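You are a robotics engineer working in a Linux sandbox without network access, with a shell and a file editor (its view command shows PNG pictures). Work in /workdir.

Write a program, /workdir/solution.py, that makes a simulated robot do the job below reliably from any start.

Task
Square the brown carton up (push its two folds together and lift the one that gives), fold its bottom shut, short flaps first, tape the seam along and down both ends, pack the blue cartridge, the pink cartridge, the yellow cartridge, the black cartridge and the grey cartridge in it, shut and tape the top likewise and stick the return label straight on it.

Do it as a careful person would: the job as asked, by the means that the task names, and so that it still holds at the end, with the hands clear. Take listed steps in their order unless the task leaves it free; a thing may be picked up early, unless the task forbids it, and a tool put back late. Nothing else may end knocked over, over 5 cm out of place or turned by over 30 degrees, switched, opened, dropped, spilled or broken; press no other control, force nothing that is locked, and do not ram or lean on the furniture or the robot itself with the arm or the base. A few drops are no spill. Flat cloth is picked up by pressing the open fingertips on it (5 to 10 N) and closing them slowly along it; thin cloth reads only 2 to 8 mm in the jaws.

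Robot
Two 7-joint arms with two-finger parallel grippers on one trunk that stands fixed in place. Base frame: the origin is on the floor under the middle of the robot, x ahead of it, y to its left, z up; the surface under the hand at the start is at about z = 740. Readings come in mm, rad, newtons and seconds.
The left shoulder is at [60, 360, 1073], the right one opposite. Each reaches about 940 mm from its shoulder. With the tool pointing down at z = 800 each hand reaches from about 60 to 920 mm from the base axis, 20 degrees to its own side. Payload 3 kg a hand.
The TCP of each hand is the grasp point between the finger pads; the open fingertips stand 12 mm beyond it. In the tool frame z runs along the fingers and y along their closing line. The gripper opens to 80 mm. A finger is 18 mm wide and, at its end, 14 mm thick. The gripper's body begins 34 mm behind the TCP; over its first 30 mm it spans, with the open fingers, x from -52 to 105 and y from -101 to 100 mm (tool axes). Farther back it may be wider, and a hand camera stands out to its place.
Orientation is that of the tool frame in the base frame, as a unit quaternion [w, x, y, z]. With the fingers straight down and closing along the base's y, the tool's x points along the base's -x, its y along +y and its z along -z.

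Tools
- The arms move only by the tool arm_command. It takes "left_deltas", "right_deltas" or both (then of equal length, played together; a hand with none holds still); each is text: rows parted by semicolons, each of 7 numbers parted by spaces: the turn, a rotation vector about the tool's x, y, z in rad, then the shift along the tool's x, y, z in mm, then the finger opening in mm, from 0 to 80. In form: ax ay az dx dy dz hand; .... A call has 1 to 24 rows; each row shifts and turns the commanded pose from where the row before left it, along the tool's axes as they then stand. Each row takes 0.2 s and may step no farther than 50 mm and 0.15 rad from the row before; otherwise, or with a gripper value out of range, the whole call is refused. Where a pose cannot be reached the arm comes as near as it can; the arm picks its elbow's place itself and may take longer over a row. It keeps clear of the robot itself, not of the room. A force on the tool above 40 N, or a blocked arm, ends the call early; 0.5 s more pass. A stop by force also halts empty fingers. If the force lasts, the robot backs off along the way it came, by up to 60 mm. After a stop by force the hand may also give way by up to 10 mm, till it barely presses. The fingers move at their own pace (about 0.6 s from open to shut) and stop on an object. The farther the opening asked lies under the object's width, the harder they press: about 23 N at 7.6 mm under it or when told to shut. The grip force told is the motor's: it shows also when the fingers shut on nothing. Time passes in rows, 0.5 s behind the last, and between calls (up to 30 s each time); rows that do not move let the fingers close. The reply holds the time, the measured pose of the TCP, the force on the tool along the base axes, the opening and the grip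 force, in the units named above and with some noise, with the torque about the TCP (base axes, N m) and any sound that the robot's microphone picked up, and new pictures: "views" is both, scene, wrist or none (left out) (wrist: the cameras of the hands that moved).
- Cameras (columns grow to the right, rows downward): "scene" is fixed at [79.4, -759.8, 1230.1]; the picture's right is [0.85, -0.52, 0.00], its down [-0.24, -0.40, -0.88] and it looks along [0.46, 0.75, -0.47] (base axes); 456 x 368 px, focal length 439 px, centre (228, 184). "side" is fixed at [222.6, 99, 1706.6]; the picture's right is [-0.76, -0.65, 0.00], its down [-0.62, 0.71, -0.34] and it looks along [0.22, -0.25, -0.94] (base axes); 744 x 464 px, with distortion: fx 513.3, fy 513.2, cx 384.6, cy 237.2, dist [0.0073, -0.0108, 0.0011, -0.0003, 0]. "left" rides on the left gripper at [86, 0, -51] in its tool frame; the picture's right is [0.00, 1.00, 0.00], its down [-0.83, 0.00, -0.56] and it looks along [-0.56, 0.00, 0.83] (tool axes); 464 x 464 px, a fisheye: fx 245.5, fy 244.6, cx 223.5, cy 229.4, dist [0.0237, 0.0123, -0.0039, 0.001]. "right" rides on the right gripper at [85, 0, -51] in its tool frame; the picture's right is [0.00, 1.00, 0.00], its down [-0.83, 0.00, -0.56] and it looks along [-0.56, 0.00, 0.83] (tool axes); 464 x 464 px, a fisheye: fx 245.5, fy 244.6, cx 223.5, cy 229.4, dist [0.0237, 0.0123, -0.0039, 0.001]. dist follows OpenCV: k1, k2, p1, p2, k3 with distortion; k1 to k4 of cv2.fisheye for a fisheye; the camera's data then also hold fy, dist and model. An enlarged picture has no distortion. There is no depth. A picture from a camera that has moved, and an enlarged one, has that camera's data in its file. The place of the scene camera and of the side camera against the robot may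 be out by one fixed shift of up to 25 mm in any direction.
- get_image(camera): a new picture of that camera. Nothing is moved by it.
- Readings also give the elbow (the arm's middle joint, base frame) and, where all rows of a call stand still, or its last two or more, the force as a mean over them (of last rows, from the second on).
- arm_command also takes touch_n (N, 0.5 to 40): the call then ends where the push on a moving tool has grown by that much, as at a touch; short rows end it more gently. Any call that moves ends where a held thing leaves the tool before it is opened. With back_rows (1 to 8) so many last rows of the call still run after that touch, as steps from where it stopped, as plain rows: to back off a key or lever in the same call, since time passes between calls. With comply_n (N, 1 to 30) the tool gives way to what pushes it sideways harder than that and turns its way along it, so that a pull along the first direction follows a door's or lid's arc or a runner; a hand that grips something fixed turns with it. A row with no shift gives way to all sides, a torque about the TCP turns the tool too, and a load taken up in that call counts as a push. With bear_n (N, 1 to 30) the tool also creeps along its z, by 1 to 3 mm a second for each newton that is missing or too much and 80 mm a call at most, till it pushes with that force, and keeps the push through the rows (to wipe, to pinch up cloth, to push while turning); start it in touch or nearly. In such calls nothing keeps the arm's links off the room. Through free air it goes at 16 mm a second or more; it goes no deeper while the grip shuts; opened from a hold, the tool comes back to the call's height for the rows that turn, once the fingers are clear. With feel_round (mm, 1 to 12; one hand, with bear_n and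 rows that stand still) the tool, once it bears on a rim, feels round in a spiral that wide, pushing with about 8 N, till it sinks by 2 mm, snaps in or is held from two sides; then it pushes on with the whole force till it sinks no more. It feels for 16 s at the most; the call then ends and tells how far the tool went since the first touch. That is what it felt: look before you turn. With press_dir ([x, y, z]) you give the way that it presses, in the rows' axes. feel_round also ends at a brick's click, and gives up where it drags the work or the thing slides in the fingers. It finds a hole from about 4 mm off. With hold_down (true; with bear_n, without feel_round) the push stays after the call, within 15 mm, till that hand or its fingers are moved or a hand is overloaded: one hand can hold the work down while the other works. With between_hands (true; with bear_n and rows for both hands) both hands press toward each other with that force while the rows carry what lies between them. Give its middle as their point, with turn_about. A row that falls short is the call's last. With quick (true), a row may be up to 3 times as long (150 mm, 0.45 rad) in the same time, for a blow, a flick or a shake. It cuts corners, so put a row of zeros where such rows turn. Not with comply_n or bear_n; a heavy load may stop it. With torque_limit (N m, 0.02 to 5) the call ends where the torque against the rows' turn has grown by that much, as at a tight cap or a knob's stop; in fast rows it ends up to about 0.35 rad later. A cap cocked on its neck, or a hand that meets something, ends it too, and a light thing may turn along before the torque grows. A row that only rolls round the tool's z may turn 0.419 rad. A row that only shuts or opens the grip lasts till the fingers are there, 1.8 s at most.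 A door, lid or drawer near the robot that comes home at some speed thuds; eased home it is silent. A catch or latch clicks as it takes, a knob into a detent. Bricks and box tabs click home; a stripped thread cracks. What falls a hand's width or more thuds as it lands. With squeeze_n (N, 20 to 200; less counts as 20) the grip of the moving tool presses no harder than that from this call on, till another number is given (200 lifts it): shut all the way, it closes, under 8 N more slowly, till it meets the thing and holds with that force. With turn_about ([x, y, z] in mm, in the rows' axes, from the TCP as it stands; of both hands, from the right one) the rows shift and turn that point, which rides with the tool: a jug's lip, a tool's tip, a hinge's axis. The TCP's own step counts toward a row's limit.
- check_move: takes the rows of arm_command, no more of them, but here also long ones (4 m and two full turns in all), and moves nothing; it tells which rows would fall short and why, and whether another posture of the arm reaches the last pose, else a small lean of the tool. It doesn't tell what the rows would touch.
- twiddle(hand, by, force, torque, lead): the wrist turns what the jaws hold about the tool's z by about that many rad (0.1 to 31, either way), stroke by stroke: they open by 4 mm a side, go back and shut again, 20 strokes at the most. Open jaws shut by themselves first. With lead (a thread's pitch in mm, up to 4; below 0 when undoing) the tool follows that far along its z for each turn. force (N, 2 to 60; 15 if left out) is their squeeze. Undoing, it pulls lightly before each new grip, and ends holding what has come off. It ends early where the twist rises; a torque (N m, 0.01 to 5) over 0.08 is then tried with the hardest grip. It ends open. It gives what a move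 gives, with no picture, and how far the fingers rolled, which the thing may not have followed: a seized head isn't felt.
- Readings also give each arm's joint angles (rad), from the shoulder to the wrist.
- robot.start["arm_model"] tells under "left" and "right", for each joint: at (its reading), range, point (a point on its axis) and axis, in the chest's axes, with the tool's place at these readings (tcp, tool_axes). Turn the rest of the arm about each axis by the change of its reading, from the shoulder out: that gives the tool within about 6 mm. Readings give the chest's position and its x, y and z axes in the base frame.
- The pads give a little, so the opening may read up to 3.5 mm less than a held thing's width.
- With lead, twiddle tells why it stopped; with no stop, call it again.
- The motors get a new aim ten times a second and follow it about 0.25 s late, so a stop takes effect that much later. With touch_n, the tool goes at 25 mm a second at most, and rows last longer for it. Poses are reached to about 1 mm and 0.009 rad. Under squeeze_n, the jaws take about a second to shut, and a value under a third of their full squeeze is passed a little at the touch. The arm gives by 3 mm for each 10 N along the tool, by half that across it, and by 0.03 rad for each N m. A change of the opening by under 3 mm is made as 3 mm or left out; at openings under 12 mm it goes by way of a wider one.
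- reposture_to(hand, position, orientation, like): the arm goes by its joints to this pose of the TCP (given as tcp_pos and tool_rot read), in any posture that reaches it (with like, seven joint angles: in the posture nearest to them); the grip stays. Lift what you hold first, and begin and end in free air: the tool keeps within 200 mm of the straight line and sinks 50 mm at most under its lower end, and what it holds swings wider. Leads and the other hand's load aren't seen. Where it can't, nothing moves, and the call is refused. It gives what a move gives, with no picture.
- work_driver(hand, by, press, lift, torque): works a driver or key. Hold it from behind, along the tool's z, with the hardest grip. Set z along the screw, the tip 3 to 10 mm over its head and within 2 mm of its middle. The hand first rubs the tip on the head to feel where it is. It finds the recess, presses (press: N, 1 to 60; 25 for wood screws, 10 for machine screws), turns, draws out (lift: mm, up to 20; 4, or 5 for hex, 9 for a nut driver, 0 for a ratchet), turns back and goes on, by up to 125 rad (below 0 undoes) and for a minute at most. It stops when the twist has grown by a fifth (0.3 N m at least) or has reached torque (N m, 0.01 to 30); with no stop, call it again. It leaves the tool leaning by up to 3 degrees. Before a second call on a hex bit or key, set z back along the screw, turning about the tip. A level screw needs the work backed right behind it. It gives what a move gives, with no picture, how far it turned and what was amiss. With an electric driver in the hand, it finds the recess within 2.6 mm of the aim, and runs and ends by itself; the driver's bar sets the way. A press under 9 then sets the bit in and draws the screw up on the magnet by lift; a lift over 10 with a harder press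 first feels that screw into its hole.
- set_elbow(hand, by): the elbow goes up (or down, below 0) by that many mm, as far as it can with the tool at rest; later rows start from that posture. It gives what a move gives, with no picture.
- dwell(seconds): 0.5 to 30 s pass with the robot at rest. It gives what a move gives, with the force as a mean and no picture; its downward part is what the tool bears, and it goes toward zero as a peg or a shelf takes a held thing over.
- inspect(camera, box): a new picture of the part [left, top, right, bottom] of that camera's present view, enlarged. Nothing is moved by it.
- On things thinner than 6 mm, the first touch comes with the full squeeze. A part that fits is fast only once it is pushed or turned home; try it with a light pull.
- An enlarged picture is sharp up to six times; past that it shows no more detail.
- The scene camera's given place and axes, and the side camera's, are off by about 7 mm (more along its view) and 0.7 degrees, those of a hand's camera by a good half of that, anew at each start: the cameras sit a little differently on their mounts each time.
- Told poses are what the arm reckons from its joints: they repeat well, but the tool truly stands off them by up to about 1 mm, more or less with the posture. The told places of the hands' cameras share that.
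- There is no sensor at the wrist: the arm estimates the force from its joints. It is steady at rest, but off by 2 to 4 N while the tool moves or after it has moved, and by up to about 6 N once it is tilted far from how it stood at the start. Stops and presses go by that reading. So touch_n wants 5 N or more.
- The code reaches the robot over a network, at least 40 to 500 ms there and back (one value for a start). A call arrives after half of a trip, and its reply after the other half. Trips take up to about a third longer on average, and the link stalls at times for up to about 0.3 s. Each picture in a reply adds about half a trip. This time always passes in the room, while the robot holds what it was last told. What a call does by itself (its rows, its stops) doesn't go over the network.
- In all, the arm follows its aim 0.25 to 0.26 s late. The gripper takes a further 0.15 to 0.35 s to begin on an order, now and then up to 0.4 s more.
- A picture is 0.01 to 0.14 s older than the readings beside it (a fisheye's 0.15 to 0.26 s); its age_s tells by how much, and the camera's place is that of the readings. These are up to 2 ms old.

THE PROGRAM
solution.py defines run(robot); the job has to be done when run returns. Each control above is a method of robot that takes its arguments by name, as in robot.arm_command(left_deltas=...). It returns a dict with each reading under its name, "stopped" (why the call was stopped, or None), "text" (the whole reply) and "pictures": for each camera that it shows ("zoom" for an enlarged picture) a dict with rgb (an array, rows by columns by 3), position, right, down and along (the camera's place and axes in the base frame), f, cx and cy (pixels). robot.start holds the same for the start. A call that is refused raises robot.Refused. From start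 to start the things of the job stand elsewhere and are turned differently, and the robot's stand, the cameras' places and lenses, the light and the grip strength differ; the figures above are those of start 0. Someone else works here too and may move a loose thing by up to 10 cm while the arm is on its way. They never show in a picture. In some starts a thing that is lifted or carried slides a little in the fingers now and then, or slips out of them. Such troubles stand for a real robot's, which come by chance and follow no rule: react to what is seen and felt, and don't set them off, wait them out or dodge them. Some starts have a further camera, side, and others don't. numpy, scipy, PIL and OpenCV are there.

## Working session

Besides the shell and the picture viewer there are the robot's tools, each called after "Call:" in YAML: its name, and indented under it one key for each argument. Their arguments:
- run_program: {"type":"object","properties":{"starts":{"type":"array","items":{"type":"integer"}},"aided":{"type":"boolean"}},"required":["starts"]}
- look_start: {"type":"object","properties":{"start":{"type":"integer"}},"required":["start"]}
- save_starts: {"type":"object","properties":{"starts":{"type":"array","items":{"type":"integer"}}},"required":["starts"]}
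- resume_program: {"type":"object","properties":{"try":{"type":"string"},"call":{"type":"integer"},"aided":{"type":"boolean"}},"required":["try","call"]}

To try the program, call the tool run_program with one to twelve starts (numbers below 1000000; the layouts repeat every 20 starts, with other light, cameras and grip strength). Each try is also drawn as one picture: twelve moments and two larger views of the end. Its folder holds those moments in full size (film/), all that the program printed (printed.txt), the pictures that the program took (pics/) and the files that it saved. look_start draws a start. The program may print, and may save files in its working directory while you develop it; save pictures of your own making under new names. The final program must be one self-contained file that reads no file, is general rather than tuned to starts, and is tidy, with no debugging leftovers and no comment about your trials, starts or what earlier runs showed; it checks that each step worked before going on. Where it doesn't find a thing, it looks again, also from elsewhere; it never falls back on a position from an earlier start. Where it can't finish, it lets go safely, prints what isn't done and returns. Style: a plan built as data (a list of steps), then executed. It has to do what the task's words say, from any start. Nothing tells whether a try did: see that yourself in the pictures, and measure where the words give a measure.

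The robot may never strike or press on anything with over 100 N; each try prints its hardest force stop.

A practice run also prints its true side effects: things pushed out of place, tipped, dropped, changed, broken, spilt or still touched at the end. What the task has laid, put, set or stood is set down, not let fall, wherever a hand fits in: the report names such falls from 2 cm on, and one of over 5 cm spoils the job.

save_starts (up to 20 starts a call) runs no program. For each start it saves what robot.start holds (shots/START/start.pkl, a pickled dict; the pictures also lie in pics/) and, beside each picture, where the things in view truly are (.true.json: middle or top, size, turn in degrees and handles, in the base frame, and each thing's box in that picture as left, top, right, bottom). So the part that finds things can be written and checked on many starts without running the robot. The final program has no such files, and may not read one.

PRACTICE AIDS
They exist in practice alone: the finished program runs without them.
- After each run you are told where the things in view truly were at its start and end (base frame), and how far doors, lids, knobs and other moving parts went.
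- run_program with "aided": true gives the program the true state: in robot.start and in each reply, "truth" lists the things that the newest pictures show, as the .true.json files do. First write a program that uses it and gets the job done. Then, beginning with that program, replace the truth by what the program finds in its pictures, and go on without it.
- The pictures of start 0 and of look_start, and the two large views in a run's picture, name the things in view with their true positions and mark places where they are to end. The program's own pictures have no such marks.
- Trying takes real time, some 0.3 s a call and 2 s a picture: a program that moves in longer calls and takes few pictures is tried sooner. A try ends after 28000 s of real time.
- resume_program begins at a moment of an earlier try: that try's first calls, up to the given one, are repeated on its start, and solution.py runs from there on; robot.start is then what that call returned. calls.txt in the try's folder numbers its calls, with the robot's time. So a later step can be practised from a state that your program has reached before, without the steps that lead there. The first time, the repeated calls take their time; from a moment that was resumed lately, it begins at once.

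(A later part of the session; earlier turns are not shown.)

```bash
cd /workdir; cat src/d_poses.py src/f_run.py src/z_dev.py
```

```text
# ------------------------------------------------------------------ where the hands go

def pressing_flat(flat, lift):
    """Fingertips of both hands on top of the flat carton."""
    return {hand: tips_on(flat.at(110 * side, 0, TABLE + 11.3 + 1.3 * side + lift),
                          leaning(side * flat.u, 20 + 5 * side, -flat.u), 60, Z) for hand, side in SIDE.items()}


def fold_line(angle):
    """Where along the flat carton its rising fold is kept while it opens."""
    return (LENGTH + WIDTH) / 2 + np.interp(angle, [35, 60], [0, 20])


def backstop(flat, angle, squeeze):
    """The left hand against the fold that stays on the table."""
    tilt = np.interp(angle, [41, 85], [0, 33])
    u = fold_line(angle) - LENGTH - WIDTH * cos(angle) + squeeze
    height = TABLE + np.interp(angle, [28, 40], [2, 4.5]) + 18 * sin(tilt)
    return pose_with((-9, 0, TIP), flat.at(u, 0, height), leaning(-flat.u, tilt, -flat.u), 50)


def between_folds(flat, angle, squeeze):
    """Both hands against the two folds of the carton, which is opened to an angle."""
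    fold = flat.at(fold_line(angle) - squeeze / 2, 0, TABLE + 9 + WIDTH * sin(angle))
    return {'left': backstop(flat, angle, squeeze / 2), 'right': pose_with((-9, 0, 0), fold, axes(-Z, flat.u), 50)}


def astride_fold(flat, crease, angle, press, grip=16):
    """The right fingers astride the raised fold, whose wall is hinged at u = crease."""
    steep = np.interp(angle, [25, 55], [72, 60])
    inset = 16 / sin(steep) if angle < steep else 16 * (sin(steep) + cos(steep) * cos(angle) / sin(angle))
    u = crease + (WIDTH - press) * cos(angle) + CARD * sin(angle) - inset
    roof = flat.at(u, 0, TABLE + 2 * CARD + (WIDTH - press) * sin(angle))
    return pose_with((0, grip / 2, TIP), roof, leaning(flat.u, 90 - steep, -flat.w), grip)


def standing_up(tube, angle, goal, hand, skew):
    """A pinch on the upper bottom flap of the lying carton, and the way that stands it up at goal."""
    side = SIDE[hand]
    ahead = tube.w * cos(skew) - side * tube.u * sin(skew)
    flap = tube.at(WIDTH * cos(angle) + 50 * side, 10 - DEPTH / 2 - FLAP, TABLE + 1.5 * CARD + WIDTH * sin(angle))
    pinch = Pose(flap, axes(ahead, side * tube.u), 0)
    middle = tube.shifted(WIDTH / 2 * cos(angle))
    path = []
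    for share in np.linspace(0, 1, 13):
        place, pitch = middle.toward(goal, share), 90 * share
        R = turn(Z, place.yaw - tube.yaw) @ turn(tube.u, -pitch)
        height = TABLE + 15 + (CARD + WIDTH / 2) * cos(pitch) + (DEPTH / 2 + FLAP) * sin(pitch)
        offset = pinch.p - middle.at(z=TABLE + CARD + WIDTH / 2)
        path.append(Pose(place.at(z=height) + R @ offset, R @ pinch.R, 0))
    return pinch, path


def on_flap(hinge, inward, x, angle, reach, tilt, grip, face=1, gap=0):
    """The inner fingertip on the outer (face 1) or inner (face -1) side of a flap that leans inward by angle."""
    R = leaning(-inward, tilt, x)
    inner = np.sign(R[:, 1] @ inward)
    along = inward * sin(angle) + Z * cos(angle)
    normal = face * (Z * sin(angle) - inward * cos(angle))
    if face > 0 and angle < -tilt:
        edge = hinge + along * FLAP + normal * CARD / 2 - inward * gap
        return pose_with((0, inner * (grip / 2 + FINGER), TIP - 15), edge, R, grip)
    clear = (CARD if face > 0 else 0) + FINGER / 2 * abs(R[:, 1] @ normal) + gap
    return pose_with((0, inner * (grip + FINGER) / 2, TIP), hinge + along * reach + normal * clear, R, grip)


def on_short_flaps(box, rim, shear, angle, gap=0):
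    across = box.w * sin(shear) + box.u * cos(shear)
    reach, tilt = np.interp(angle, [90, 130], [50, 42]), np.interp(angle, [110, 152], [25, 15])
    return {hand: on_flap(box.at(side * LENGTH / 2, 0, rim - SHORT_DROP), -side * np.cross(across, Z), -across,
                          angle, reach, tilt, 80, gap=gap) for hand, side in SIDE.items()}


def on_long_flaps(box, rim, angle, gap=0):
    reach = np.interp(angle, [-15, 20, 70], [60, 48, 40])
    tilt, grip = np.interp(angle, [-20, 15], [15, 35]), np.interp(angle, [-70, -25], [10, 80])
    return {hand: on_flap(box.at(0, side * WIDTH / 2, rim), -side * box.w, side * box.u,
                          angle, reach, tilt, grip, gap=gap) for hand, side in SIDE.items()}


def inside_long_flaps(box, rim, angle, gap=0):
    tilt, grip = np.interp(angle, [-70, -30], [15, 25]), np.interp(angle, [-90, -30], [40, 80])
    return {hand: on_flap(box.at(0, side * WIDTH / 2, rim), -side * box.w, side * box.u,
                          angle, 55, tilt, grip, face=-1, gap=gap) for hand, side in SIDE.items()}


def squeezing(box, height, gap, ends, tilt):
    """Both hands against the end walls or the long walls of the carton."""
    across, half = (box.u, LENGTH / 2) if ends else (box.w, WIDTH / 2)
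    return {hand: tips_on(box.at(z=height) + side * across * (half + CARD + gap),
                          leaning(side * across, tilt, side * across), 60, side * across)
            for hand, side in SIDE.items()}


def rolling(box, height, gap, pitch, roll):
    """Both hands against the end walls, pitched down from level and rolled about the carton's length."""
    poses = {}
    for hand, side in SIDE.items():
        out = side * box.u
        R = turn(box.u, roll) @ leaning(out, 90 - pitch, out * sin(pitch) - Z * cos(pitch))
        poses[hand] = tips_on(box.at(side * (LENGTH / 2 + CARD + gap), 0, height), R, 60, out)
    return poses


def holding_down(box, rim, angle):
    """The left fingertips on the nearer long flap, clear of the seam."""
    spot = box.at(0, 22 * sin(angle) - CARD * cos(angle) - WIDTH / 2, rim + 22 * cos(angle) + CARD * sin(angle))
    return tips_on(spot, leaning(-box.w, 55, Z), 70, Z)


ROLLER = np.array([223.0, -32.0, 29.0])     # in the gun's frame: from the handle's middle, on the table
ROLLER_RADIUS = 12.0
GUN_OUTLINE = (120, 25, 52), (-61, 0, 10), (223, -32, 12)      # circles round its roll, its butt and its roller
GUN_GRASP = Pose(np.array([54.0, 0.0, 30.0]), axes(-Z, -X), 0)


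def gun_lying(place, grasp, lift=0):
    """The right hand on the gun that lies on the table."""
    R = turn(Z, place.yaw)
    return Pose(place.at(z=TABLE + lift) + R @ grasp.p, R @ grasp.R, 0)


def gun_working(box, rim, grasp, along, height, lean):
    """The right hand with the gun's roller over the seam, its handle leaning ahead."""
    R = turn(box.w, lean) @ axes(box.w, -Z)
    return Pose(box.at(along, 0, rim + CARD + height) + R @ (grasp.p - ROLLER), R @ grasp.R, 0)


def cartridge_pinch(place):
    """A slanted pinch on one upper corner of a cartridge, so that its other end hangs low in the carton."""
    along = place.u * np.sign(place.u[1])
    return Pose(place.at(z=TABLE + 41) - 34 * along, leaning(-along, 27, along), 42)


def in_carton(box, hand, w, lift=0, grip=0):
    """A hand as deep in the open carton as it fits."""
    return Pose(box.at(-7 * SIDE[hand], w, TABLE + 75 + lift), axes(-Z, SIDE[hand] * box.u), grip)


def label_pinch(label, back, lift, grip):
    """The left fingers at the end of the label that stands out of its feeder."""
    return Pose(label.at(-46 - back, 0, TABLE + 78 + lift), leaning(-label.u, 30, -label.w), grip)


def laying(spot, back, lift, grip=0):
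    """The left fingertips with the label's end, behind and above the spot that its middle is to lie on."""
    return pose_with(TIP * Z, spot.at(-back, 0, RIM_UPRIGHT + CARD + lift), leaning(-spot.u, 45, -spot.w), grip)


def dabbing(spot, u, lift, grip=30):
    """The right fingertips on the label."""
    return tips_on(spot.at(u, 0, RIM_UPRIGHT + CARD + lift), leaning(spot.u, 25, spot.u), grip, Z)




def carry_out(job, plan, index=0):
    """Go through the plan; after trouble let go and take it up again. Returns the steps that are not done."""
    failures = Counter()
    while index < len(plan):
        step = plan[index]
        try:
            step.action(job, *step.arguments)
            index += 1
        except (Trouble, job.arms.robot.Refused) as trouble:
            print('Could not %s: %s' % (step.name, trouble))
            failures[index] += 1
            for _ in range(3):
                try:
                    job.let_go()
                    break
                except (Trouble, job.arms.robot.Refused) as trouble:
                    print('While letting go: %s' % trouble)
            if failures[index] == ATTEMPTS:
                break
            index -= step.back
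    return plan[index:]


def run(robot):
    left = carry_out(Job(robot), PLAN)
    print('Not done: ' + '; '.join(step.name for step in left) if left else 'The carton is packed, taped and labelled.')


# ---- dev harness
import pickle, base64, traceback, zlib
np.set_printoptions(precision=1, suppress=True, linewidth=200)
LOG = []
class Counting:
    def __init__(s, robot, n): s._r, s.n = robot, n; s.start = dict(robot.start); s.Refused = robot.Refused; s.th = {}; s.peak = {}; s.t = 0
    def __getattr__(s, name):
        f = getattr(s._r, name)
        def g(**k):
            s.n += 1
            try: r = f(**k)
            except s.Refused as e:
                s.n -= 1; print('   refused', s.n, name, k.get('hand'), np.round(k.get('position', 0)), str(e)[:40]); raise
            for p in r.get('pictures', {}).values(): p['n'] = s.n
            s.th.update({t['name'].replace('brown carton ', ''): dict(t, n=s.n) for t in r.get('truth', [])})
            s.t = r.get('time_s', s.t)
            if name in ('arm_command', 'reposture_to'):
                hs = [h for h in HANDS if h + '_deltas' in k or k.get('hand') == h]
                big = max(np.linalg.norm(r[h + '_wrist_force']) for h in hs)
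                if DEV.get('v', 0) > 2:
                    t = {t['name'].replace('brown carton ', ''): t for t in s._r.get_image(camera='scene')['truth']}; s.n += 1
                    print('      T', t.get('brown carton', {}).get('centre'), t.get('brown carton', {}).get('tilt'), [(n[:2], v['now']) for n, v in t.items() if 'wall' in n][:1])
                if DEV.get('v', 0) > 1 or DEV.get('v') and big > 4 or r['stopped'] and 'as much as' not in r['stopped']:
                    print('  ', s.n, *['%s %s F%s g%.1f' % (h[0], np.round(r[h + '_tcp_pos']).astype(int), np.round(r[h + '_wrist_force']).astype(int), r[h + '_grip_width']) for h in hs], (r['stopped'] or '')[:110])
            return r
        return g
    def fresh(s, k=2): return {n: t for n, t in s.th.items() if t['n'] > s.n - k}
def plain(o):
    if isinstance(o, tuple) and hasattr(o, '_fields'): return ('__nt', type(o).__name__, [plain(x) for x in o])
    if isinstance(o, dict): return {k: plain(v) for k, v in o.items()}
    if isinstance(o, (list, tuple)): return type(o)(plain(x) for x in o)
    return o
def rich(o):
    if isinstance(o, tuple) and len(o) == 3 and isinstance(o[0], str) and o[0] == '__nt': return globals()[o[1]](*[rich(x) for x in o[2]])
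    if isinstance(o, dict): return {k: rich(v) for k, v in o.items()}
    if isinstance(o, (list, tuple)): return type(o)(rich(x) for x in o)
    return o
def snapshot(job, robot):
    keep = lambda o: {k: v for k, v in vars(o).items() if k not in ('arms', 'eyes', 'robot', 'views', 'seen', 'put_back')}
    return zlib.compress(pickle.dumps(plain((robot.n, keep(job), keep(job.eyes), job.arms.aim, {k: v for k, v in job.arms.reading.items() if k not in ('pictures', 'text', 'truth', 'arm_model')}, robot.start['arm_model'], job.seen is job.arms.reading))))
def carton_error(c, t):
    if 'brown carton' not in t: return ''
    f = t['brown carton']; P = Place(*f['centre'][:2], c.place.yaw + wrap(f['yaw'] - c.place.yaw, 180))
    now = lambda n: '%.0f' % t[n]['now'] if n in t and 'now' in t[n] else '?'
    if c.rim:
        if 'back wall' not in t: return 'no back wall'
        P = Place(*(np.array(f['centre']) + t['back wall']['centre'])[:2] / 2, P.yaw); k = 'bottom' if c.rim > 880 else 'top'
        flaps = ' '.join(now('%s %s flap' % (n, k)) for n in ('front', 'back', 'left', 'right'))
    else: flaps = ''
    d = c.place.at() - P.at()
    return 'err %.1f %.1f %.1f | wall %s %s' % (d @ P.u, d @ P.w, c.place.yaw - P.yaw, now('left wall'), flaps)
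def spy(robot, job):
    G = globals()
    def wrapped(name, report):
        f = G[name]
        def g(*a):
            r = f(*a); t = robot.fresh(); views = [x for x in a if isinstance(x, View)] or [v for x in a if hasattr(x, '__iter__') and not isinstance(x, str) for v in (x.values() if isinstance(x, dict) else x) if isinstance(v, View)]
            LOG.append(plain((name, [(v.picture['n'], v.opening) for v in views], [x for x in a if isinstance(x, (str, float, Place, list))], r, t)))
            print('   ', robot.n, report(r, t, *a)); return r
        G[name] = g
    def off(p, t, name, f):
        if not p: return 'NOT FOUND' + (' (%s)' % t[name]['centre'] if name in t else '')
        if name not in t: return '(%.0f %.0f %.0f)' % p
        T = f(Place(*t[name]['centre'][:2], t[name]['yaw'])); d = p.at() - T.at()
        return '(%.0f %.0f %.0f) err %.1f %.1f %.1f' % (*p, d @ T.u, d @ T.w, wrap(p.yaw - T.yaw, 180))
    wrapped('match_carton', lambda r, t, *a: 'carton %.2f (%.0f %.0f %.0f) s%.0f ' % (r[0], *r[1].place, r[1].shear) + ('L%.0f %.0f S%.0f %.0f ' % (r[1].near, r[1].far, r[1].left, r[1].right) if r[1].rim else '') + carton_error(r[1], t))
    wrapped('match_gun', lambda r, t, *a: 'gun ' + off(r, t, 'green tape gun', lambda p: p.shifted(-84.7, -17)))
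    wrapped('match_cartridge', lambda r, t, c, *a: c + ' ' + off(r, t, c + ' cartridge', lambda p: p.shifted(-2)))
    wrapped('match_label', lambda r, t, *a: 'label ' + off(r, t, 'return label', lambda p: p.shifted(yaw=90)))
    wrapped('contents', lambda r, t, *a: 'contents %.0f' % r)
    wrapped('tape_gaps', lambda r, t, *a: 'tape ' + ' '.join('%.0f' % (v * 100) for v in r.values()))
def run(robot):
    robot = Counting(robot, 0); first = DEV.get('first', 0)
    if DEV.get('state'):
        robot.n, js, es, aim, reading, model, seen = rich(pickle.loads(zlib.decompress(base64.b64decode(DEV['state']))))
        robot.start.update(reading); robot.start['arm_model'] = model; robot.start.setdefault('chest position', [0, 0, 1073.])
    job = Job(robot); spy(robot, job)
    if DEV.get('state'):
        vars(job).update(js); vars(job.eyes).update(es); job.arms.aim = aim; job.seen = job.arms.reading if seen else None
    class Stop(BaseException): pass
    def logged(i, step):
        def action(job, *a):
            import os
            k = 0
            while os.path.exists('state_%d%s.bin' % (i, 'abcdefghijklmnopqrstuvwxyz'[k - 1] if k else '')): k += 1
            open('state_%d%s.bin' % (i, 'abcdefghijklmnopqrstuvwxyz'[k - 1] if k else ''), 'wb').write(snapshot(job, robot))
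            pickle.dump((LOG, job.eyes.mounts, job.eyes.whites), open('log.pkl', 'wb'))
            if i > DEV.get('last', 99): raise Stop
            print('#%d %s @%d t%d' % (i, step.action.__name__, robot.n, robot.t))
            try: step.action(job, *a)
            except (Trouble, robot.Refused) as e:
                print('FAILED', robot.n, [(f.name, f.lineno) for f in traceback.extract_tb(e.__traceback__)][1:3]); DEV['fails'] = DEV.get('fails', []) + [(i, str(e)[:50])]
                if len(DEV['fails']) > DEV.get('f', 4): print(e); raise Stop
                raise
        return step._replace(action=action)
    try: left = carry_out(job, [logged(i, s) for i, s in enumerate(PLAN)], first); print('LEFT', len(left))
    except Stop: pass
    except Exception: print(traceback.format_exc()[-900:])
    pickle.dump((LOG, job.eyes.mounts, job.eyes.whites), open('log.pkl', 'wb'))
    if 'extra' in globals(): extra(job, robot)
    if DEV.get('quiet', 1): print(' ' * 2000 + '\nEND t%d' % robot.t, DEV.get('fails', ''))

def look_at(robot, cam, p, zoom=5):
    c = robot.start.get('pictures', {}).get(cam) or DEV.setdefault(cam + 'pic', None) or robot.get_image(camera=cam)['pictures'][cam]
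    DEV[cam + 'pic'] = c
    d = np.array(p) - c['position']; z = d @ c['along']; u = c['cx'] + c['f'] * (d @ c['right']) / z; v = c['cy'] + c['f'] * (d @ c['down']) / z
    H, W = c['rgb'].shape[:2]; w, h = W / zoom / 2, H / zoom / 2
    u, v = np.clip(u, w + 1, W - w - 1), np.clip(v, h + 1, H - h - 1)
    return robot.inspect(camera=cam, box=[int(u - w), int(v - h), int(u + w), int(v + h)])
```

```bash
cd /workdir; cat src/e_job.py; cat lg.sh rl.py t1.py build.py
```

```text
# ------------------------------------------------------------------ the job

class Job:
    """The steps of the job. Each looks before it acts and checks afterwards; each may be tried again."""

    def __init__(self, robot):
        self.arms = Arms(robot)
        self.eyes = Eyes(robot, self.arms)
        self.carton = None          # as it was seen last
        self.seen = None            # the arms' reading at that time
        self.hopes = []             # what it may have become since
        self.put_back = None        # how to get rid of what a hand holds
        self.grasp = GUN_GRASP
        self.filled = 0.0

    def look(self):
        if self.seen is not self.arms.reading:
            self.carton = self.eyes.carton([*self.hopes, self.carton])
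            self.seen, self.hopes = self.arms.reading, []
        return self.carton

    def let_go(self):
        """Set down what is held and take both hands up and away."""
        arms = self.arms
        put_back, self.put_back = self.put_back, None
        if put_back:
            put_back()
        for hand in HANDS:
            if arms.aim[hand].grip < 12:
                arms.grip(hand, arms.width(hand) + 14)
        arms.rise(*HANDS)
        arms.park(*HANDS)

    def find_gun(self, guess):
        return self.eyes.find('tape gun', 'right', guess,
                              lambda gun: gun_lying(gun, GUN_GRASP, 170).opened(80), match_gun)

    def find_cartridge(self, colour, guess):
        return self.eyes.find(colour + ' cartridge', self.packer, guess,
                              lambda place: cartridge_pinch(place).moved(Z * 110).opened(80),
                              lambda view, spot: match_cartridge(colour, view, spot))

    def survey(self):
        views = self.eyes.survey()
        flat = Carton(Place(550, -250, -90), None, 1, 0, 0, 0, 0)
        middle = rough_place(views['right'][1::2], brown, lambda place: flat.centred(place).shape(),
                             flat.place, TABLE + 8, 420, range(-180, 0, 6))
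        self.carton = flat.centred(middle)
        self.feeder = rough_place(views['left'], navy, feeder_shape, Place(550, 200, 0), TABLE + 50, 320,
                                  range(-45, 45, 6))
        self.cartridges = cartridges(views['left'][-1], Place(550, 50, 0), 320, 2, range(-180, 0, 6))
        row = [self.cartridges[colour] for colour in COLOURS if colour in self.cartridges]
        require(len(row) > 1, 'the cartridges are not to be seen')
        self.tray = Place(*np.median(row, 0))
        beside = Place(middle.x, middle.y - 330, 0)
        self.gun = match_gun(views['right'][-1], beside) or self.find_gun(beside)
        self.left_limit = min(place.y for place in row) - 58
        self.right_limit = max(self.gun.at(u, w)[1] + radius for u, w, radius in GUN_OUTLINE)
        edge = table_edge(views['right'][-1], middle)
        spot = max(edge.x + 135, 435), self.left_limit - 240
        self.spot = Place(*spot, 0.6 * yaw_of(spot) - 90)
        self.packer = 'left' if self.spot.distance(Place(*self.arms.shoulder('left'))) < 750 else 'right'

    def centre_flat(self):
        arms, flat = self.arms, self.look().middle
        goal = Place(self.spot.x, (self.left_limit + self.right_limit) / 2 + 5, -90)
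        self.hopes = [self.carton.centred(goal)]
        way = [pressing_flat(flat.toward(goal, share), -2.5) for share in np.linspace(0, 1, 6)]
        arms.approach(**by_hand([pressing_flat(flat, 15), *way]))
        arms.move(**way[0], step=4, hold=2)
        arms.move(**by_hand(way[1:]), step=15, swing=0.05)
        arms.move(**pressing_flat(goal, 60))
        require(self.look().middle.near(goal, 12, 6), 'the flat carton did not slide along')

    def square(self):
        arms, flat = self.arms, self.look().place.shifted(WIDTH / 2)
        if self.carton.shear > 15:
            return
        self.hopes = [self.carton._replace(shear=30).centred(flat)]
        squeezes = {2: 23, 7: 23, 12: 20, 20: 14, 30: 10, 40: 7, 50: 6, 60: 5, 70: 5, 80: 5}
        opening = [between_folds(flat, angle, squeeze) for angle, squeeze in squeezes.items()]
        arms.approach(**by_hand([between_folds(flat, 2, -13), *opening]))
        arms.move(**opening[0], step=3, hold=2)
        arms.move(**opening[1], step=2, hold=1)
        arms.move(**by_hand(opening[2:]), step=6, hold=2)
        arms.move(**by_hand([between_folds(flat, angle, 0) for angle in (70, 60, 50, 40, 32, 25)]), step=10)
        arms.move(**between_folds(flat, 25, -16))
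        require(self.look().shear > 15, 'the fold did not give')

    def overfold(self):
        """Fold the walls well past square, since the card springs back."""
        arms, tube = self.arms, self.look()
        if tube.shear > 72:
            return

        def crease(angle):
            return fold_line(angle) - WIDTH * cos(angle)

        flat, low = tube.place.shifted(LENGTH / 2 - crease(tube.shear)), tube.shear - 5
        self.hopes = [tube._replace(place=flat.shifted(crease(85) + 10 - LENGTH / 2), shear=82)]
        rising = [{'left': backstop(flat, angle, 0), 'right': astride_fold(flat, crease(angle), angle, 0)}
                  for angle in sweep(low, 85, 8)]
        presses = {92: 4.5, 100: 5.5, 110: 6, 120: 4, 128: 2, 135: 0}
        over = [astride_fold(flat, crease(85), angle, press) for angle, press in presses.items()]
        presses = {120: 1, 110: 3, 100: 4, 90: 4, 84: 1}
        back = [astride_fold(flat, crease(85) + 10, angle, press) for angle, press in presses.items()]
        start = {'left': backstop(flat, low, -10),
                 'right': astride_fold(flat, crease(low), low, 0, 45)}
        arms.approach(left=[start['left'].moved(Z * 40), rising[-1]['left']], right=[start['right'].moved(Z * 50), *over])
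        arms.move(**start, step=10)
        arms.move(**by_hand(rising[:1] * 3))
        arms.move(**by_hand(rising), step=5, hold=1)
        arms.move(right=astride_fold(flat, crease(85), 85, 5), step=3, hold=1)
        arms.shift(flat.u * -12, 'left', step=4)
        arms.shift(flat.u * -110 + Z * 200, 'left')
        arms.move(right=over, step=5)
        arms.wait(4)
        arms.move(right=back, step=6, hold=2)
        arms.shift(Z * 15 + flat.u * 8, 'right', step=3)
        require(self.look().shear > 72, 'the walls sprang back')

    def stand_up(self):
        if self.look().rim:
            return
        self.slide_to(Place(self.spot.x, min(-210, self.left_limit - 140), -90))
        arms, tube = self.arms, self.carton
        goal = self.spot if self.packer == 'left' else tube.middle
        self.hopes = [tube._replace(place=goal, rim=RIM_INVERTED)]
        pinch, way = standing_up(tube.place, tube.shear, goal, 'left', 20)
        ready = pinch.moved(-45 * pinch.R[:, 2]).opened(40)

        def set_down():
            arms.shift(Z * -40, 'left', step=3, touch=6)
            arms.grip('left', 30)
            arms.shift(-30 * arms.aim['left'].R[:, 2], 'left')

        arms.park('right')
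        arms.approach(left=[ready, *way])
        self.put_back = set_down
        arms.move(left=pinch.opened(40), step=12)
        require(1.5 < arms.grip('left', 0) < 6, 'the flap is not between the fingers')
        arms.move(left=way, step=25, swing=0.1)
        self.put_back = None
        set_down()
        require(self.look().rim, 'the carton does not stand')

    def fold_short(self):
        self.slide_to(self.spot)
        arms, (box, rim, shear) = self.arms, self.carton[:3]
        self.hopes = [self.carton.with_flaps(short=88)]
        way = [on_short_flaps(box, rim, np.interp(angle, [30, 90], [shear, 90]), angle) for angle in sweep(0, 156, 8)]
        arms.approach(**by_hand([on_short_flaps(box, rim, shear, 0, gap=20), *way]))
        arms.move(**by_hand(way), step=8)
        arms.wait(6)
        arms.move(**by_hand(way[:7:-1]), step=12)
        carton = self.look()
        require(min(carton.left, carton.right) > 40, 'a short flap stands up again')

    def fold_long(self):
        self.slide_to(self.spot)
        arms, carton = self.arms, self.carton
        box, rim, start = carton.place, carton.rim, min(carton.near, carton.far)
        self.hopes = [carton.with_flaps(long=38)]
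        way = [on_long_flaps(box, rim, angle) for angle in sweep(start, 99, 8)]
        arms.approach(**by_hand([on_long_flaps(box, rim, start, gap=15), *way]))
        arms.move(**by_hand(way), step=7)
        arms.wait(10)
        arms.move(**by_hand([on_long_flaps(box, rim, angle) for angle in sweep(90, 15, 10)]), step=12)
        carton = self.look()
        require(min(carton.near, carton.far) > 22, 'a long flap stands up again')

    def taping_place(self):
        """Where the carton has to stand for the right arm to run the gun over it and down both ends."""
        place = self.spot._replace(y=np.clip(-330, self.right_limit + 140, self.left_limit - 140))
        offset = place.at() - self.arms.shoulder('right')
        swing = np.interp(np.hypot(*offset[:2]), [370, 430, 480, 530, 580], [125, 116, 107, 85, 65])
        return place._replace(yaw=yaw_of(offset) + swing - 270)

    def slide_to(self, goal):
        """Slide and turn the carton on the table between both hands, unless it is there already."""
        arms, carton = self.arms, self.look()
        if carton.middle.near(goal, 22, 7):
            return
        self.hopes = [carton.centred(goal)]
        height = carton.rim - 26 if carton.rim else TABLE + CARD + 0.8 * WIDTH * sin(carton.shear)
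        offset = 0 if carton.rim else 0.3 * WIDTH * cos(carton.shear)
        places = [carton.middle.toward(goal, share).shifted(offset) for share in np.linspace(0, 1, 9)]
        flaps = {True: min(carton.left, carton.right), False: min(carton.near, carton.far)}
        tilts = {ends: 42 if carton.rim and angle < 25 else 15 for ends, angle in flaps.items()
                 if ends or carton.rim and angle > 25}
        ways = {ends: [squeezing(place, height, -2.5, ends, tilt) for place in places] for ends, tilt in tilts.items()}
        ends = min(ways, key=lambda ends: arms.strain(**by_hand(ways[ends][::4])))
        arms.approach(**by_hand([squeezing(places[0], height, 18, ends, tilts[ends]), *ways[ends]]))
        arms.move(**ways[ends][0], step=5, hold=2)
        arms.move(**by_hand(ways[ends]), step=20, swing=0.1, hold=2)
        arms.move(**squeezing(places[-1], height, 20, ends, tilts[ends]), step=6)
        require(self.look().middle.near(goal, 22, 7), 'the carton did not slide along')

    def take_gun(self):
        arms = self.arms
        self.slide_to(self.taping_place())
        arms.park('left')
        self.gun = self.find_gun(self.gun)
        grasp = gun_lying(self.gun, GUN_GRASP).opened(45)
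        arms.move(right=grasp.moved(Z * 50))
        arms.move(right=grasp, step=15)
        require(17 < arms.grip('right', 0) < 26, 'the handle is not between the fingers')
        self.put_back = self.lay_gun_down
        arms.shift(Z * 30, 'right', step=8)
        arms.rise('right')
        require(17 < arms.width('right') < 26, 'the gun has slipped')

    def tape(self):
        """Shut the long flaps and tape them together, then run the tape up one end, along and down the other."""
        arms, carton = self.arms, self.carton
        box, rim, start = carton.place, carton.rim, min(carton.near, carton.far, 82)
        self.hopes = [carton.with_flaps(short=90, long=90)]

        def gun(along, height, lean, aside=0):
            return gun_working(box.shifted(w=aside), rim, self.grasp, along, height, lean)

        wall = LENGTH / 2 + CARD + ROLLER_RADIUS
        shutting = [gun(-104, 10 + FLAP * cos(angle), 5, WIDTH / 2 - FLAP * sin(angle)) for angle in sweep(start, 90, 8)]
        first = [gun(-wall - 15, 60, -30), gun(-wall - 12, -35, -30), gun(-wall + 7, -35, -30), gun(-wall + 7, -13, -30),
                 gun(-wall - 5, -4, -30), gun(-wall - 5, 25, -20), gun(-104, 25, 5), gun(-104, 10, 5)]
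        last = [gun(106, 22, 5), gun(wall + 6, 22, 65), gun(wall + 6, -6, 65), gun(wall - 4, -12, 65), gun(wall - 4, -38, 65)]
        holding = [holding_down(box, rim, angle) for angle in sweep(start, 90, 8)]

        def along_and_down():
            arms.move(right=gun(106, 10, 5), step=8, hold=2)
            arms.move(right=last[:3], step=10)
            arms.move(right=last[3], step=3, hold=2)
            arms.move(right=last[4], step=3, hold=2)
            arms.move(right=[gun(wall + 4, -50, 65), gun(wall + 4, -50, 35)], step=4, swing=0.08, hold=2)
            arms.move(right=[gun(wall + 40, -50, 35), gun(wall + 40, 60, 10), gun(60, 100, 0)], step=15)

        arms.approach(left=[holding[0].moved(Z * 15), *holding])
        arms.move(left=holding + [holding[-1].moved(Z * -9)], step=4, hold=2)
        arms.bring(right=[gun(0, 130, 0), *first, *last])
        arms.move(right=[shutting[0].moved(Z * 20)], step=20)
        arms.move(right=shutting, step=5, hold=2)
        along_and_down()
        arms.move(right=first[:2], step=20)
        arms.move(right=first[2], step=3, hold=2)
        arms.move(right=first[3], step=3, hold=2)
        arms.move(right=first[4:], step=5, hold=2)
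        along_and_down()
        arms.shift(Z * 30, 'left', step=10)

    def lay_gun_down(self):
        arms, home = self.arms, gun_lying(self.gun, self.grasp)
        if arms.width('right') < 10:
            return
        arms.shift(Z * 20, 'left', step=10)
        arms.bring(right=[home])
        arms.park('left')
        arms.move(right=home.moved(Z * 15), step=25)
        arms.move(right=home.moved(Z * -6), step=3, touch=6)
        arms.grip('right', 45)
        arms.shift(Z * 50, 'right', step=15)

    def return_gun(self):
        self.lay_gun_down()
        self.put_back = None
        require(self.find_gun(self.gun).near(self.gun, 30, 15), 'the gun does not lie in its place')

    def check_tape(self):
        self.slide_to(self.spot)
        arms, carton = self.arms, self.carton
        require(min(carton.near, carton.far) > 70, 'the tape does not hold the flaps')
        views = self.eyes.look(**{hand: looking(carton.place.shifted(yaw=90 + 90 * side), 300, carton.rim - TABLE + 190)
                                  for hand, side in SIDE.items()})
        self.seen = arms.reading
        self.gaps = tape_gaps(views, carton.place, carton.rim)

    def flip(self):
        arms, box, goal = self.arms, self.look().place, self.spot
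        if self.carton.rim == RIM_UPRIGHT:
            return
        self.hopes = [Carton(goal, RIM_UPRIGHT, 90, 0, 0, 0, 0)]
        low, high, down = RIM_INVERTED + CARD - 62, TABLE + 195, TABLE + 62
        options = []
        for roll in (180, -180):
            way = [rolling(box, np.interp(pitch, [0, 45], [high, low + 25]), -3, pitch, 0) for pitch in (45, 30, 15, 0)]
            way += [rolling(box.toward(goal, share), high, -3, 0, roll * share) for share in np.linspace(0, 1, 13)[1:]]
            way += [rolling(goal, np.interp(pitch, [-25, 0], [down + 25, high]), -3, pitch, roll) for pitch in (-12, -25)]
            options.append((arms.strain(**by_hand(way[::2])), roll, way))
        _, roll, way = min(options, key=lambda option: option[0])
        arms.approach(**by_hand([rolling(box, low, 18, 45, 0), *way]))
        arms.move(**rolling(box, low, -3, 45, 0), step=5, hold=2)
        arms.move(**by_hand(way), step=20, swing=0.12, hold=2)
        arms.move(**rolling(goal, down, -3, -25, roll), step=4, hold=2)
        arms.move(**by_hand([rolling(goal, down + rise, gap, -25, roll) for rise, gap in ((0, 5), (25, 25))]), step=6)
        arms.rise(*HANDS)
        require(self.look().rim == RIM_UPRIGHT, 'the carton does not stand on its bottom')

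    def spread(self):
        self.slide_to(self.spot)
        arms, carton = self.arms, self.carton
        box, rim, start = carton.place, carton.rim, max(carton.near, carton.far)
        self.hopes = [carton.with_flaps(long=-82)]
        way = [inside_long_flaps(box, rim, angle) for angle in sweep(start, -140, 8)]
        arms.approach(**by_hand([inside_long_flaps(box, rim, start, gap=18), *way]))
        arms.move(**by_hand(way), step=8)
        arms.wait(6)
        arms.move(**by_hand([inside_long_flaps(box, rim, angle) for angle in sweep(-132, -60, 8)]), step=12)
        carton = self.look()
        require(max(carton.near, carton.far) < -70, 'a long flap stands up again')
        self.filled = contents(self.eyes.views.values(), carton.place)

    def pack(self, colour, entry, slot):
        arms, box, hand = self.arms, self.look().place, self.packer
        arms.park(*set(HANDS) - {hand})
        self.cartridges[colour] = self.find_cartridge(colour, self.cartridges.get(colour, self.tray))
        pinch = cartridge_pinch(self.cartridges[colour])

        def put_back():
            if arms.width(hand) > 10:
                arms.approach(**{hand: [pinch.moved(Z * 30).opened(0)]})
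                arms.move(**{hand: pinch.opened(0)}, step=4, touch=6)

        arms.move(**{hand: pinch.moved(Z * 40)})
        arms.move(**{hand: pinch}, step=12)
        require(20 < arms.grip(hand, 0) < 27, 'the cartridge is not between the fingers')
        self.put_back = put_back
        arms.shift(Z * 50, hand, step=12)
        arms.approach(**{hand: [in_carton(box, hand, entry, 50), in_carton(box, hand, slot)]})
        arms.move(**{hand: in_carton(box, hand, entry, 2)}, step=8)
        arms.move(**{hand: [in_carton(box, hand, slot, 2), in_carton(box, hand, slot)]}, step=5, hold=1)
        require(arms.width(hand) > 20, 'the cartridge has slipped')
        self.put_back = None
        arms.grip(hand, 33)
        arms.move(**{hand: in_carton(box, hand, slot / 2, 60, 33)}, step=15)
        box = self.look().place
        before, self.filled = self.filled, contents(self.eyes.views.values(), box)

    def stick_label(self):
        arms, spot = self.arms, self.look().place.shifted(w=-44)
        arms.park('right')
        label = self.eyes.find('label', 'left', self.feeder.shifted(-33), lambda place: looking(place, 125, 275),
                               match_label)
        pinch = [label_pinch(label, *way) for way in ((19, 22, 40), (0, 0, 40), (-2, 3, 25), (-3, 7, 12), (-3, 13, 0))]
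        arms.approach(TABLE + 260, left=pinch)
        arms.move(left=pinch[1], step=8, hold=1)
        arms.move(left=pinch[2:], hold=5)
        arms.move(left=[label_pinch(label, -10, 42, 0), label_pinch(label, -30, 107, 0)], step=5, hold=2)
        arc = [laying(spot, np.sqrt(92 ** 2 - lift ** 2) - 50, lift) for lift in (72, 62, 50, 40, 30, 20, 12)]
        arms.approach(TABLE + 260, left=[laying(spot, 20, 95), *arc])
        arms.move(left=arc, step=5, hold=2)
        arms.approach(TABLE + 260, right=[dabbing(spot, 30, 20), dabbing(spot, -48, 0)])
        arms.move(right=dabbing(spot, 30, -4), step=4, hold=2)
        arms.move(left=laying(spot, 42, 14, 8), step=2, hold=5)
        arms.move(left=[laying(spot, 60, 14, 8), laying(spot, 80, 40, 8)], step=3, hold=2)
        arms.move(left=laying(spot, 160, 200, 8))
        arms.shift(Z * 12, 'right')
        for grip, rows in ((10, (36, 14, -8, -30, -50)), (40, (-50, -30, -8, 14, 36))):
            arms.move(right=[dabbing(spot, u, lift, grip) for u in rows for lift in (8, -4, -4, -4, 8)], step=8)
        arms.park('left')
        view = self.eyes.look(right=looking(spot.shifted(yaw=105), 30, 330))['right']
        label = match_label(view, spot, RIM_UPRIGHT + CARD)
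        require(label and label.near(spot, 25, 8), 'the label does not lie straight on the carton')

    def finish(self):
        self.arms.park(*HANDS)


Step = namedtuple('Step', 'name action arguments back', defaults=((), 0))   # back: steps to redo if it fails


def shutting(part):
    return [Step('fold the short %s flaps' % part, Job.fold_short),
            Step('fold the long %s flaps' % part, Job.fold_long, back=1),
            Step('take the tape gun for the %s' % part, Job.take_gun),
            Step('tape the %s' % part, Job.tape, back=1),
            Step('put the tape gun back after the %s' % part, Job.return_gun),
            Step('check the tape on the %s' % part, Job.check_tape, back=3)]


PLAN = [
    Step('find the things', Job.survey),
    Step('slide the flat carton clear', Job.centre_flat),
    Step('push the folds together and open the carton', Job.square),
    Step('square the carton', Job.overfold, back=1),
    Step('stand the carton bottom up', Job.stand_up, back=2),
    *shutting('bottom'),
    Step('turn the carton over', Job.flip),
    Step('spread the long top flaps', Job.spread),
    Step('pack the blue cartridge', Job.pack, ('blue', 30, 30)),
    Step('pack the pink cartridge', Job.pack, ('pink', -1, 32)),
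    Step('pack the yellow cartridge', Job.pack, ('yellow', -30, -30)),
    Step('pack the black cartridge', Job.pack, ('black', 1, -32)),
    Step('pack the grey cartridge', Job.pack, ('grey', 0, 0)),
    *shutting('top'),
    Step('stick the label on', Job.stick_label),
    Step('take the hands clear', Job.finish),
]
#!/bin/bash
# lg.sh RUN FROM TO [f]  : log between step headers; f keeps the force lines
f=$(ls -d runs/$1* | head -1)/printed.txt
sed -n "/^#$2 /,/^#$3 /p" $f | sed 's/ g[0-9.]*\( \|$\)/&/g; s/  */ /g; s/\[ /[/g; s/the force on the tool passed its limit at/LIMIT/; s/ (the readings are.*//' | cut -c1-150 | grep -v '^ *$' | if [ -z "$4" ]; then grep -v 'F\[' ; else cat; fi
"""load a run's vision log: L=load('078_start0'); each entry (name, views, args, result, truth)"""
import os,glob,json,pickle,re
os.environ['OMP_NUM_THREADS']='1'
from PIL import Image
exec(''.join(open('/workdir/src/%s.py'%n).read()+'\n' for n in('a_base','b_arms','c_eyes','d_poses')))
z=open('/workdir/src/z_dev.py').read(); exec(z[z.index('def plain'):z.index('def snapshot')]); exec(z[z.index('def carton_error'):z.index('def spy')])
np.set_printoptions(precision=2,suppress=True,linewidth=200)
def pic(f):
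    j=json.load(open(f[:-3]+'json')); p={k:(np.array(v) if isinstance(v,list) else v) for k,v in j.items()}; p['rgb']=np.array(Image.open(f).convert('RGB')); return p
def load(run):
    d=sorted(glob.glob('/workdir/runs/'+run+'*'))[0]; LOG,M,W=pickle.load(open(d+'/log.pkl','rb'))
    calls=[l.split() for l in open(d+'/calls.txt')]; ns=[int(c[0]) for c in calls if c[0].isdigit() and c[3] in('get_image','inspect')]
    fs=sorted(glob.glob(d+'/pics/*.png'),key=lambda f:int(os.path.basename(f).split('_')[0])); fs=[f for f in fs if not os.path.basename(f).startswith('000')]
    F=dict(zip(ns[::-1],fs[::-1])); out=[]
    for name,vs,args,r,t in map(rich,LOG):
        V=[]
        for n,o in vs:
            h='left' if 'left' in os.path.basename(F[n]) else 'right'; v=View(pic(F[n]),o,M[h],W[h]); v.hand=h; v.file=F[n]; V.append(v)
        out.append((name,V,args,r,t))
    return out
def show(ims,cols=4,f='/workdir/v/m.png'):
    ims=[np.uint8(np.clip(i if i.ndim==3 else np.dstack([i]*3),0,1)*255) for i in ims]; h=max(i.shape[0] for i in ims); w=max(i.shape[1] for i in ims)
    c=np.zeros((h*-(-len(ims)//cols),w*cols,3),np.uint8)
    for k,i in enumerate(ims): c[k//cols*h:k//cols*h+i.shape[0],k%cols*w:k%cols*w+i.shape[1]]=i
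    Image.fromarray(c).save(f)
from rl import *
import sys
for run in sys.argv[1:]:
  for name,V,args,r,t in load(run):
    if name=='match_carton' and r[1].rim:
        a,c=match_carton(V,*args); print(run,'%.2f'%a,np.round(c.numbers()),carton_error(c,t))
#!/usr/bin/env python3
"""build.py [from=RUN:STEP] [last=N] [v=1] [f=maxfails] [quiet=0] [x=extra.py] | final"""
import sys,glob,base64,pickle,zlib
a=dict((x.split('=')+['1'])[:2] for x in sys.argv[1:])
rd=lambda n:open('/workdir/src/'+n+'.py').read()
s=''.join(rd(n).rstrip('\n')+'\n\n\n' for n in['a_base','b_arms','c_eyes','d_poses','e_job'])+rd('f_run').lstrip('\n')
if 'final' not in a:
    dev={k:int(a[k]) for k in('last','v','f','quiet') if k in a}
    if 'from' in a:
        r,st=a['from'].split(':'); d=sorted(glob.glob('/workdir/runs/'+r+'*'))[0]; b=open(f'{d}/state_{st}.bin','rb').read()
        dev.update(first=int(st.rstrip('abcdefgh')),state=base64.b64encode(b).decode()); print('resume',d.split('/')[-1],pickle.loads(zlib.decompress(b))[0])
    s+='\nDEV=%r\n'%dev+rd('z_dev')+(open(a['x']).read() if 'x' in a else '')
if 'chunk' in a: s=s.replace('len(rows[hand]), 24)','len(rows[hand]), %s)'%a['chunk']).replace('[i:i + 24]','[i:i + %s]'%a['chunk'])
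open('/workdir/solution.py','w').write(s); compile(s,'s','exec')
```

```bash
cd /workdir; ls runs/079_start0 runs/079_start0/film; ./lg.sh 079_start0 18 25 f
```

```text
runs/079_start0:
calls.txt
film
film.png
log.pkl
pics
printed.txt
solution.py
state_0.bin
state_1.bin
state_10.bin
state_11.bin
state_12.bin
state_13.bin
state_14.bin
state_15.bin
state_16.bin
state_17.bin
state_18.bin
state_19.bin
state_2.bin
state_20.bin
state_21.bin
state_22.bin
state_22a.bin
state_22b.bin
state_3.bin
state_4.bin
state_5.bin
state_6.bin
state_7.bin
state_8.bin
state_9.bin

runs/079_start0/film:
00_0s.png
01_44s.png
02_86s.png
03_110s.png
04_163s.png
05_237s.png
06_339s.png
07_478s.png
08_659s.png
09_770s.png
10_908s.png
11_1041s.png
#18 fold_short @347 t761
 351 l [476 -101 806] F[-4 -2 5] g80.0 r [392 -348 806] F[0 1 4] g80.0 
 359 carton 0.63 (434 -225 -109) s93 L-86 -80 S88 88 err 0.1 -0.1 -0.4 | wall 88 -81 -85 89 89
#19 fold_long @359 t794
 364 l [359 -198 831] F[-2 3 6] g80.0 r [510 -251 831] F[1 -2 7] g80.0 
 372 carton 0.71 (435 -225 -109) s93 L33 36 S88 88 err -0.2 0.2 -0.6 | wall 88 36 33 89 89
#20 take_gun @372 t834
 376 l [350 -197 826] F[-8 4 0] g59.8 r [520 -254 827] F[7 -2 -2] g59.8 
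 377 l [377 -253 825] F[-6 8 -1] g59.8 r [493 -390 827] F[8 -6 -2] g59.8 
 384 carton 0.72 (437 -322 -140) s92 L32 37 S88 88 err -0.5 1.0 -0.3 | wall 88 36 33 89 89
 388 gun (422 -519 -11) err -2.5 1.2 -0.6
 392 r [475 -530 800] F[2 0 -4] g22.1 
 393 r [475 -530 1070] F[2 0 -5] g22.1 
#21 tape @393 t881
 397 l [400 -279 859] F[-2 3 15] g69.8 
 398 r [462 -302 1146] F[2 3 -6] g22.1 
 399 r [554 -272 1112] F[1 4 -6] g22.1 
 400 r [530 -244 1032] F[0 6 7] g22.1 
 401 r [388 -364 1032] F[2 3 7] g28.9 
 402 r [371 -378 1032] F[2 3 7] g28.9 
 403 r [229 -495 952] F[1 4 -6] g22.1 
 404 r [229 -495 942] F[1 3 -6] g21.9 
 405 r [236 -490 937] F[-3 0 -4] g23.1 
 406 r [236 -490 910] F[-2 1 -6] g23.2 
 407 r [277 -456 948] F[1 3 -5] g23.2 
 408 r [284 -450 955] F[1 4 -6] g23.2 
 409 r [417 -339 1118] F[0 4 -7] g22.1 
 410 r [631 -162 944] F[-1 3 -5] g22.1 
 411 r [616 -174 945] F[4 8 -7] g22.6 
 412 r [616 -174 967] F[4 6 -7] g22.6 
 413 r [572 -211 1032] F[0 3 -8] g22.1 
 414 r [531 -245 1034] F[1 3 9] g22.1 
 415 r [389 -362 1035] F[4 5 9] g22.1 
 416 r [371 -377 1034] F[4 4 10] g22.1 
 417 r [229 -495 952] F[1 4 -6] g22.1 
 418 r [229 -495 942] F[-2 1 -6] g22.1 
 419 r [237 -489 937] F[-4 0 -5] g23.4 
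 420 r [236 -489 911] F[-3 1 -6] g23.6 
 421 r [277 -455 948] F[0 4 -6] g23.6 
 422 r [284 -449 956] F[0 3 -5] g23.6 
 423 r [416 -339 1118] F[1 5 -7] g22.1 
#22 return_gun @424 t986
 426 r [475 -530 1070] F[1 0 -5] g22.1 
 430 r [478 -531 870] F[-1 2 1] g22.1 stopped in row 11 (right hand): LIMIT 40 N
FAILED 430 [('return_gun', 1295), ('lay_gun_down', 1289)]
Could not put the tape gun back after the top: stopped in row 11 (right hand): LIMIT 40 N
 432 r [478 -531 1068] F[1 0 -5] g22.1 
 433 r [476 -530 1070] F[1 0 -4] g22.1 
 435 r [478 -531 869] F[-2 0 4] g22.1 stopped in row 11 (right hand): LIMIT 40 N
While letting go: stopped in row 11 (right hand): LIMIT 40 N
#22 return_gun @438 t1017
 442 r [475 -530 856] F[0 0 5] g0.0 stopped in row 11 (right hand): LIMIT 40 N
FAILED 442 [('return_gun', 1295), ('lay_gun_down', 1289)]
Could not put the tape gun back after the top: stopped in row 11 (right hand): LIMIT 40 N
#22 return_gun @445 t1032
 449 r [478 -531 851] F[3 0 3] g0.8 stopped in row 12 (right hand): LIMIT 46 N
FAILED 449 [('return_gun', 1295), ('lay_gun_down', 1289)]
stopped in row 12 (right hand): LIMIT 46 N
END t1040 [(22, 'stopped in row 11 (right hand): the force on the t'), (22, 'stopped in row 11 (right hand): the force on the t'), (22, 'stopped in ro
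```

```bash
cd /workdir; ./lg.sh 079_start0 5 12 f
```

```text
#5 fold_short @103 t214
 107 l [473 -97 880] F[-2 -3 2] g80.0 r [399 -348 879] F[1 2 3] g80.0 
 115 carton 0.72 (436 -222 -106) s88 L1 1 S77 86 err -0.7 0.1 -0.4 | wall 88 0 -0 90 90
#6 fold_long @115 t247
 119 l [361 -200 906] F[2 -1 8] g80.0 r [512 -244 905] F[-2 2 9] g80.0 
 127 carton 0.73 (436 -222 -106) s87 L53 54 S78 94 err -0.9 0.8 -0.4 | wall 87 53 53 90 90
#7 take_gun @127 t281
 131 l [349 -198 900] F[-11 4 2] g59.5 r [522 -247 901] F[10 -3 0] g60.0 
 132 l [377 -254 898] F[-8 9 2] g59.8 r [493 -391 901] F[9 -8 -1] g59.8 
 139 carton 0.71 (435 -322 -141) s87 L52 55 S91 88 err -0.5 0.9 -0.6 | wall 87 53 53 90 90
 143 gun (419 -519 -10) err -2.4 0.6 -0.2
 147 r [473 -529 800] F[1 1 -6] g22.1 
 148 r [472 -528 1070] F[1 0 -4] g22.1 
#8 tape @148 t326
 152 l [400 -279 933] F[-1 3 17] g69.8 
 153 r [461 -303 1220] F[1 4 -7] g21.9 
 154 r [540 -258 1167] F[0 3 -6] g21.9 
 155 r [530 -245 1106] F[1 4 10] g21.9 
 156 r [386 -363 1106] F[2 4 9] g21.9 
 157 r [368 -378 1106] F[3 5 7] g21.9 
 158 r [227 -494 1025] F[1 3 -7] g21.9 
 159 r [227 -494 1016] F[0 3 -7] g21.9 
 160 r [233 -489 1010] F[-4 0 -7] g22.9 
 161 r [234 -489 984] F[-3 -1 -6] g22.9 
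 162 r [275 -455 1021] F[2 4 -7] g22.9 
 163 r [282 -449 1029] F[0 3 -7] g22.9 
 164 r [415 -340 1191] F[0 3 -7] g22.1 
 165 r [630 -164 1018] F[-1 3 -6] g21.9 
 166 r [616 -175 1018] F[4 6 -7] g22.5 
 167 r [616 -176 1040] F[4 6 -7] g22.6 
 168 r [568 -215 1106] F[0 4 -6] g22.1 
 169 r [530 -246 1108] F[0 4 8] g22.1 
 170 r [386 -362 1108] F[2 5 12] g21.9 
 171 r [369 -377 1108] F[2 5 9] g21.9 
 172 r [227 -494 1026] F[0 3 -7] g21.9 
 173 r [227 -494 1016] F[-2 2 -5] g22.1 
 174 r [234 -488 1010] F[-3 0 -7] g23.2 
 175 r [234 -488 984] F[-3 1 -5] g23.4 
 176 r [275 -455 1022] F[0 4 -6] g23.6 
 177 r [283 -449 1029] F[1 3 -7] g23.4 
 178 r [416 -340 1192] F[-1 4 -7] g21.9 
#9 return_gun @179 t429
 181 r [472 -529 1069] F[0 1 -5] g22.1 
 185 r [473 -528 784] F[1 -1 -4] g22.1 
 192 gun (422 -519 -11) err -2.8 1.3 -0.6
#10 check_tape @192 t453
 198 carton 0.73 (435 -321 -141) s87 L90 96 S90 90 err -0.6 1.0 0.3 | wall 88 90 90 90 90
 202 l [378 -252 899] F[-9 11 3] g59.8 r [492 -391 900] F[8 -10 -1] g59.8 
 203 l [348 -201 898] F[-11 3 1] g59.8 r [521 -252 901] F[12 -4 0] g60.0 
 210 carton 0.71 (436 -226 -107) s87 L85 89 S78 90 err -1.5 0.3 0.4 | wall 88 90 90 90 90
 215 tape 32 25 25 24 24 23 21 20 17 18 14 13 19 20
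#11 flip @215 t495
 219 l [473 -102 861] F[-2 14 2] g60.3 r [401 -349 862] F[2 -11 -1] g60.8 
 220 l [473 -105 936] F[0 13 4] g60.1 r [401 -346 934] F[-1 -8 -4] g60.4 
 221 l [474 -105 916] F[3 11 2] g59.8 r [400 -346 916] F[-3 -7 -3] g60.3 
 222 l [474 -103 824] F[3 12 2] g59.8 r [399 -348 824] F[-4 -6 -1] g60.1 
 223 l [475 -103 802] F[2 10 6] g59.5 r [400 -348 800] F[-2 -7 0] g59.8 
 230 carton 0.77 (436 -225 -109) s92 L2 2 S-1 2 err -0.3 0.3 0.1 | wall 88 1 0 0 -0
#12 spread @230 t534
```

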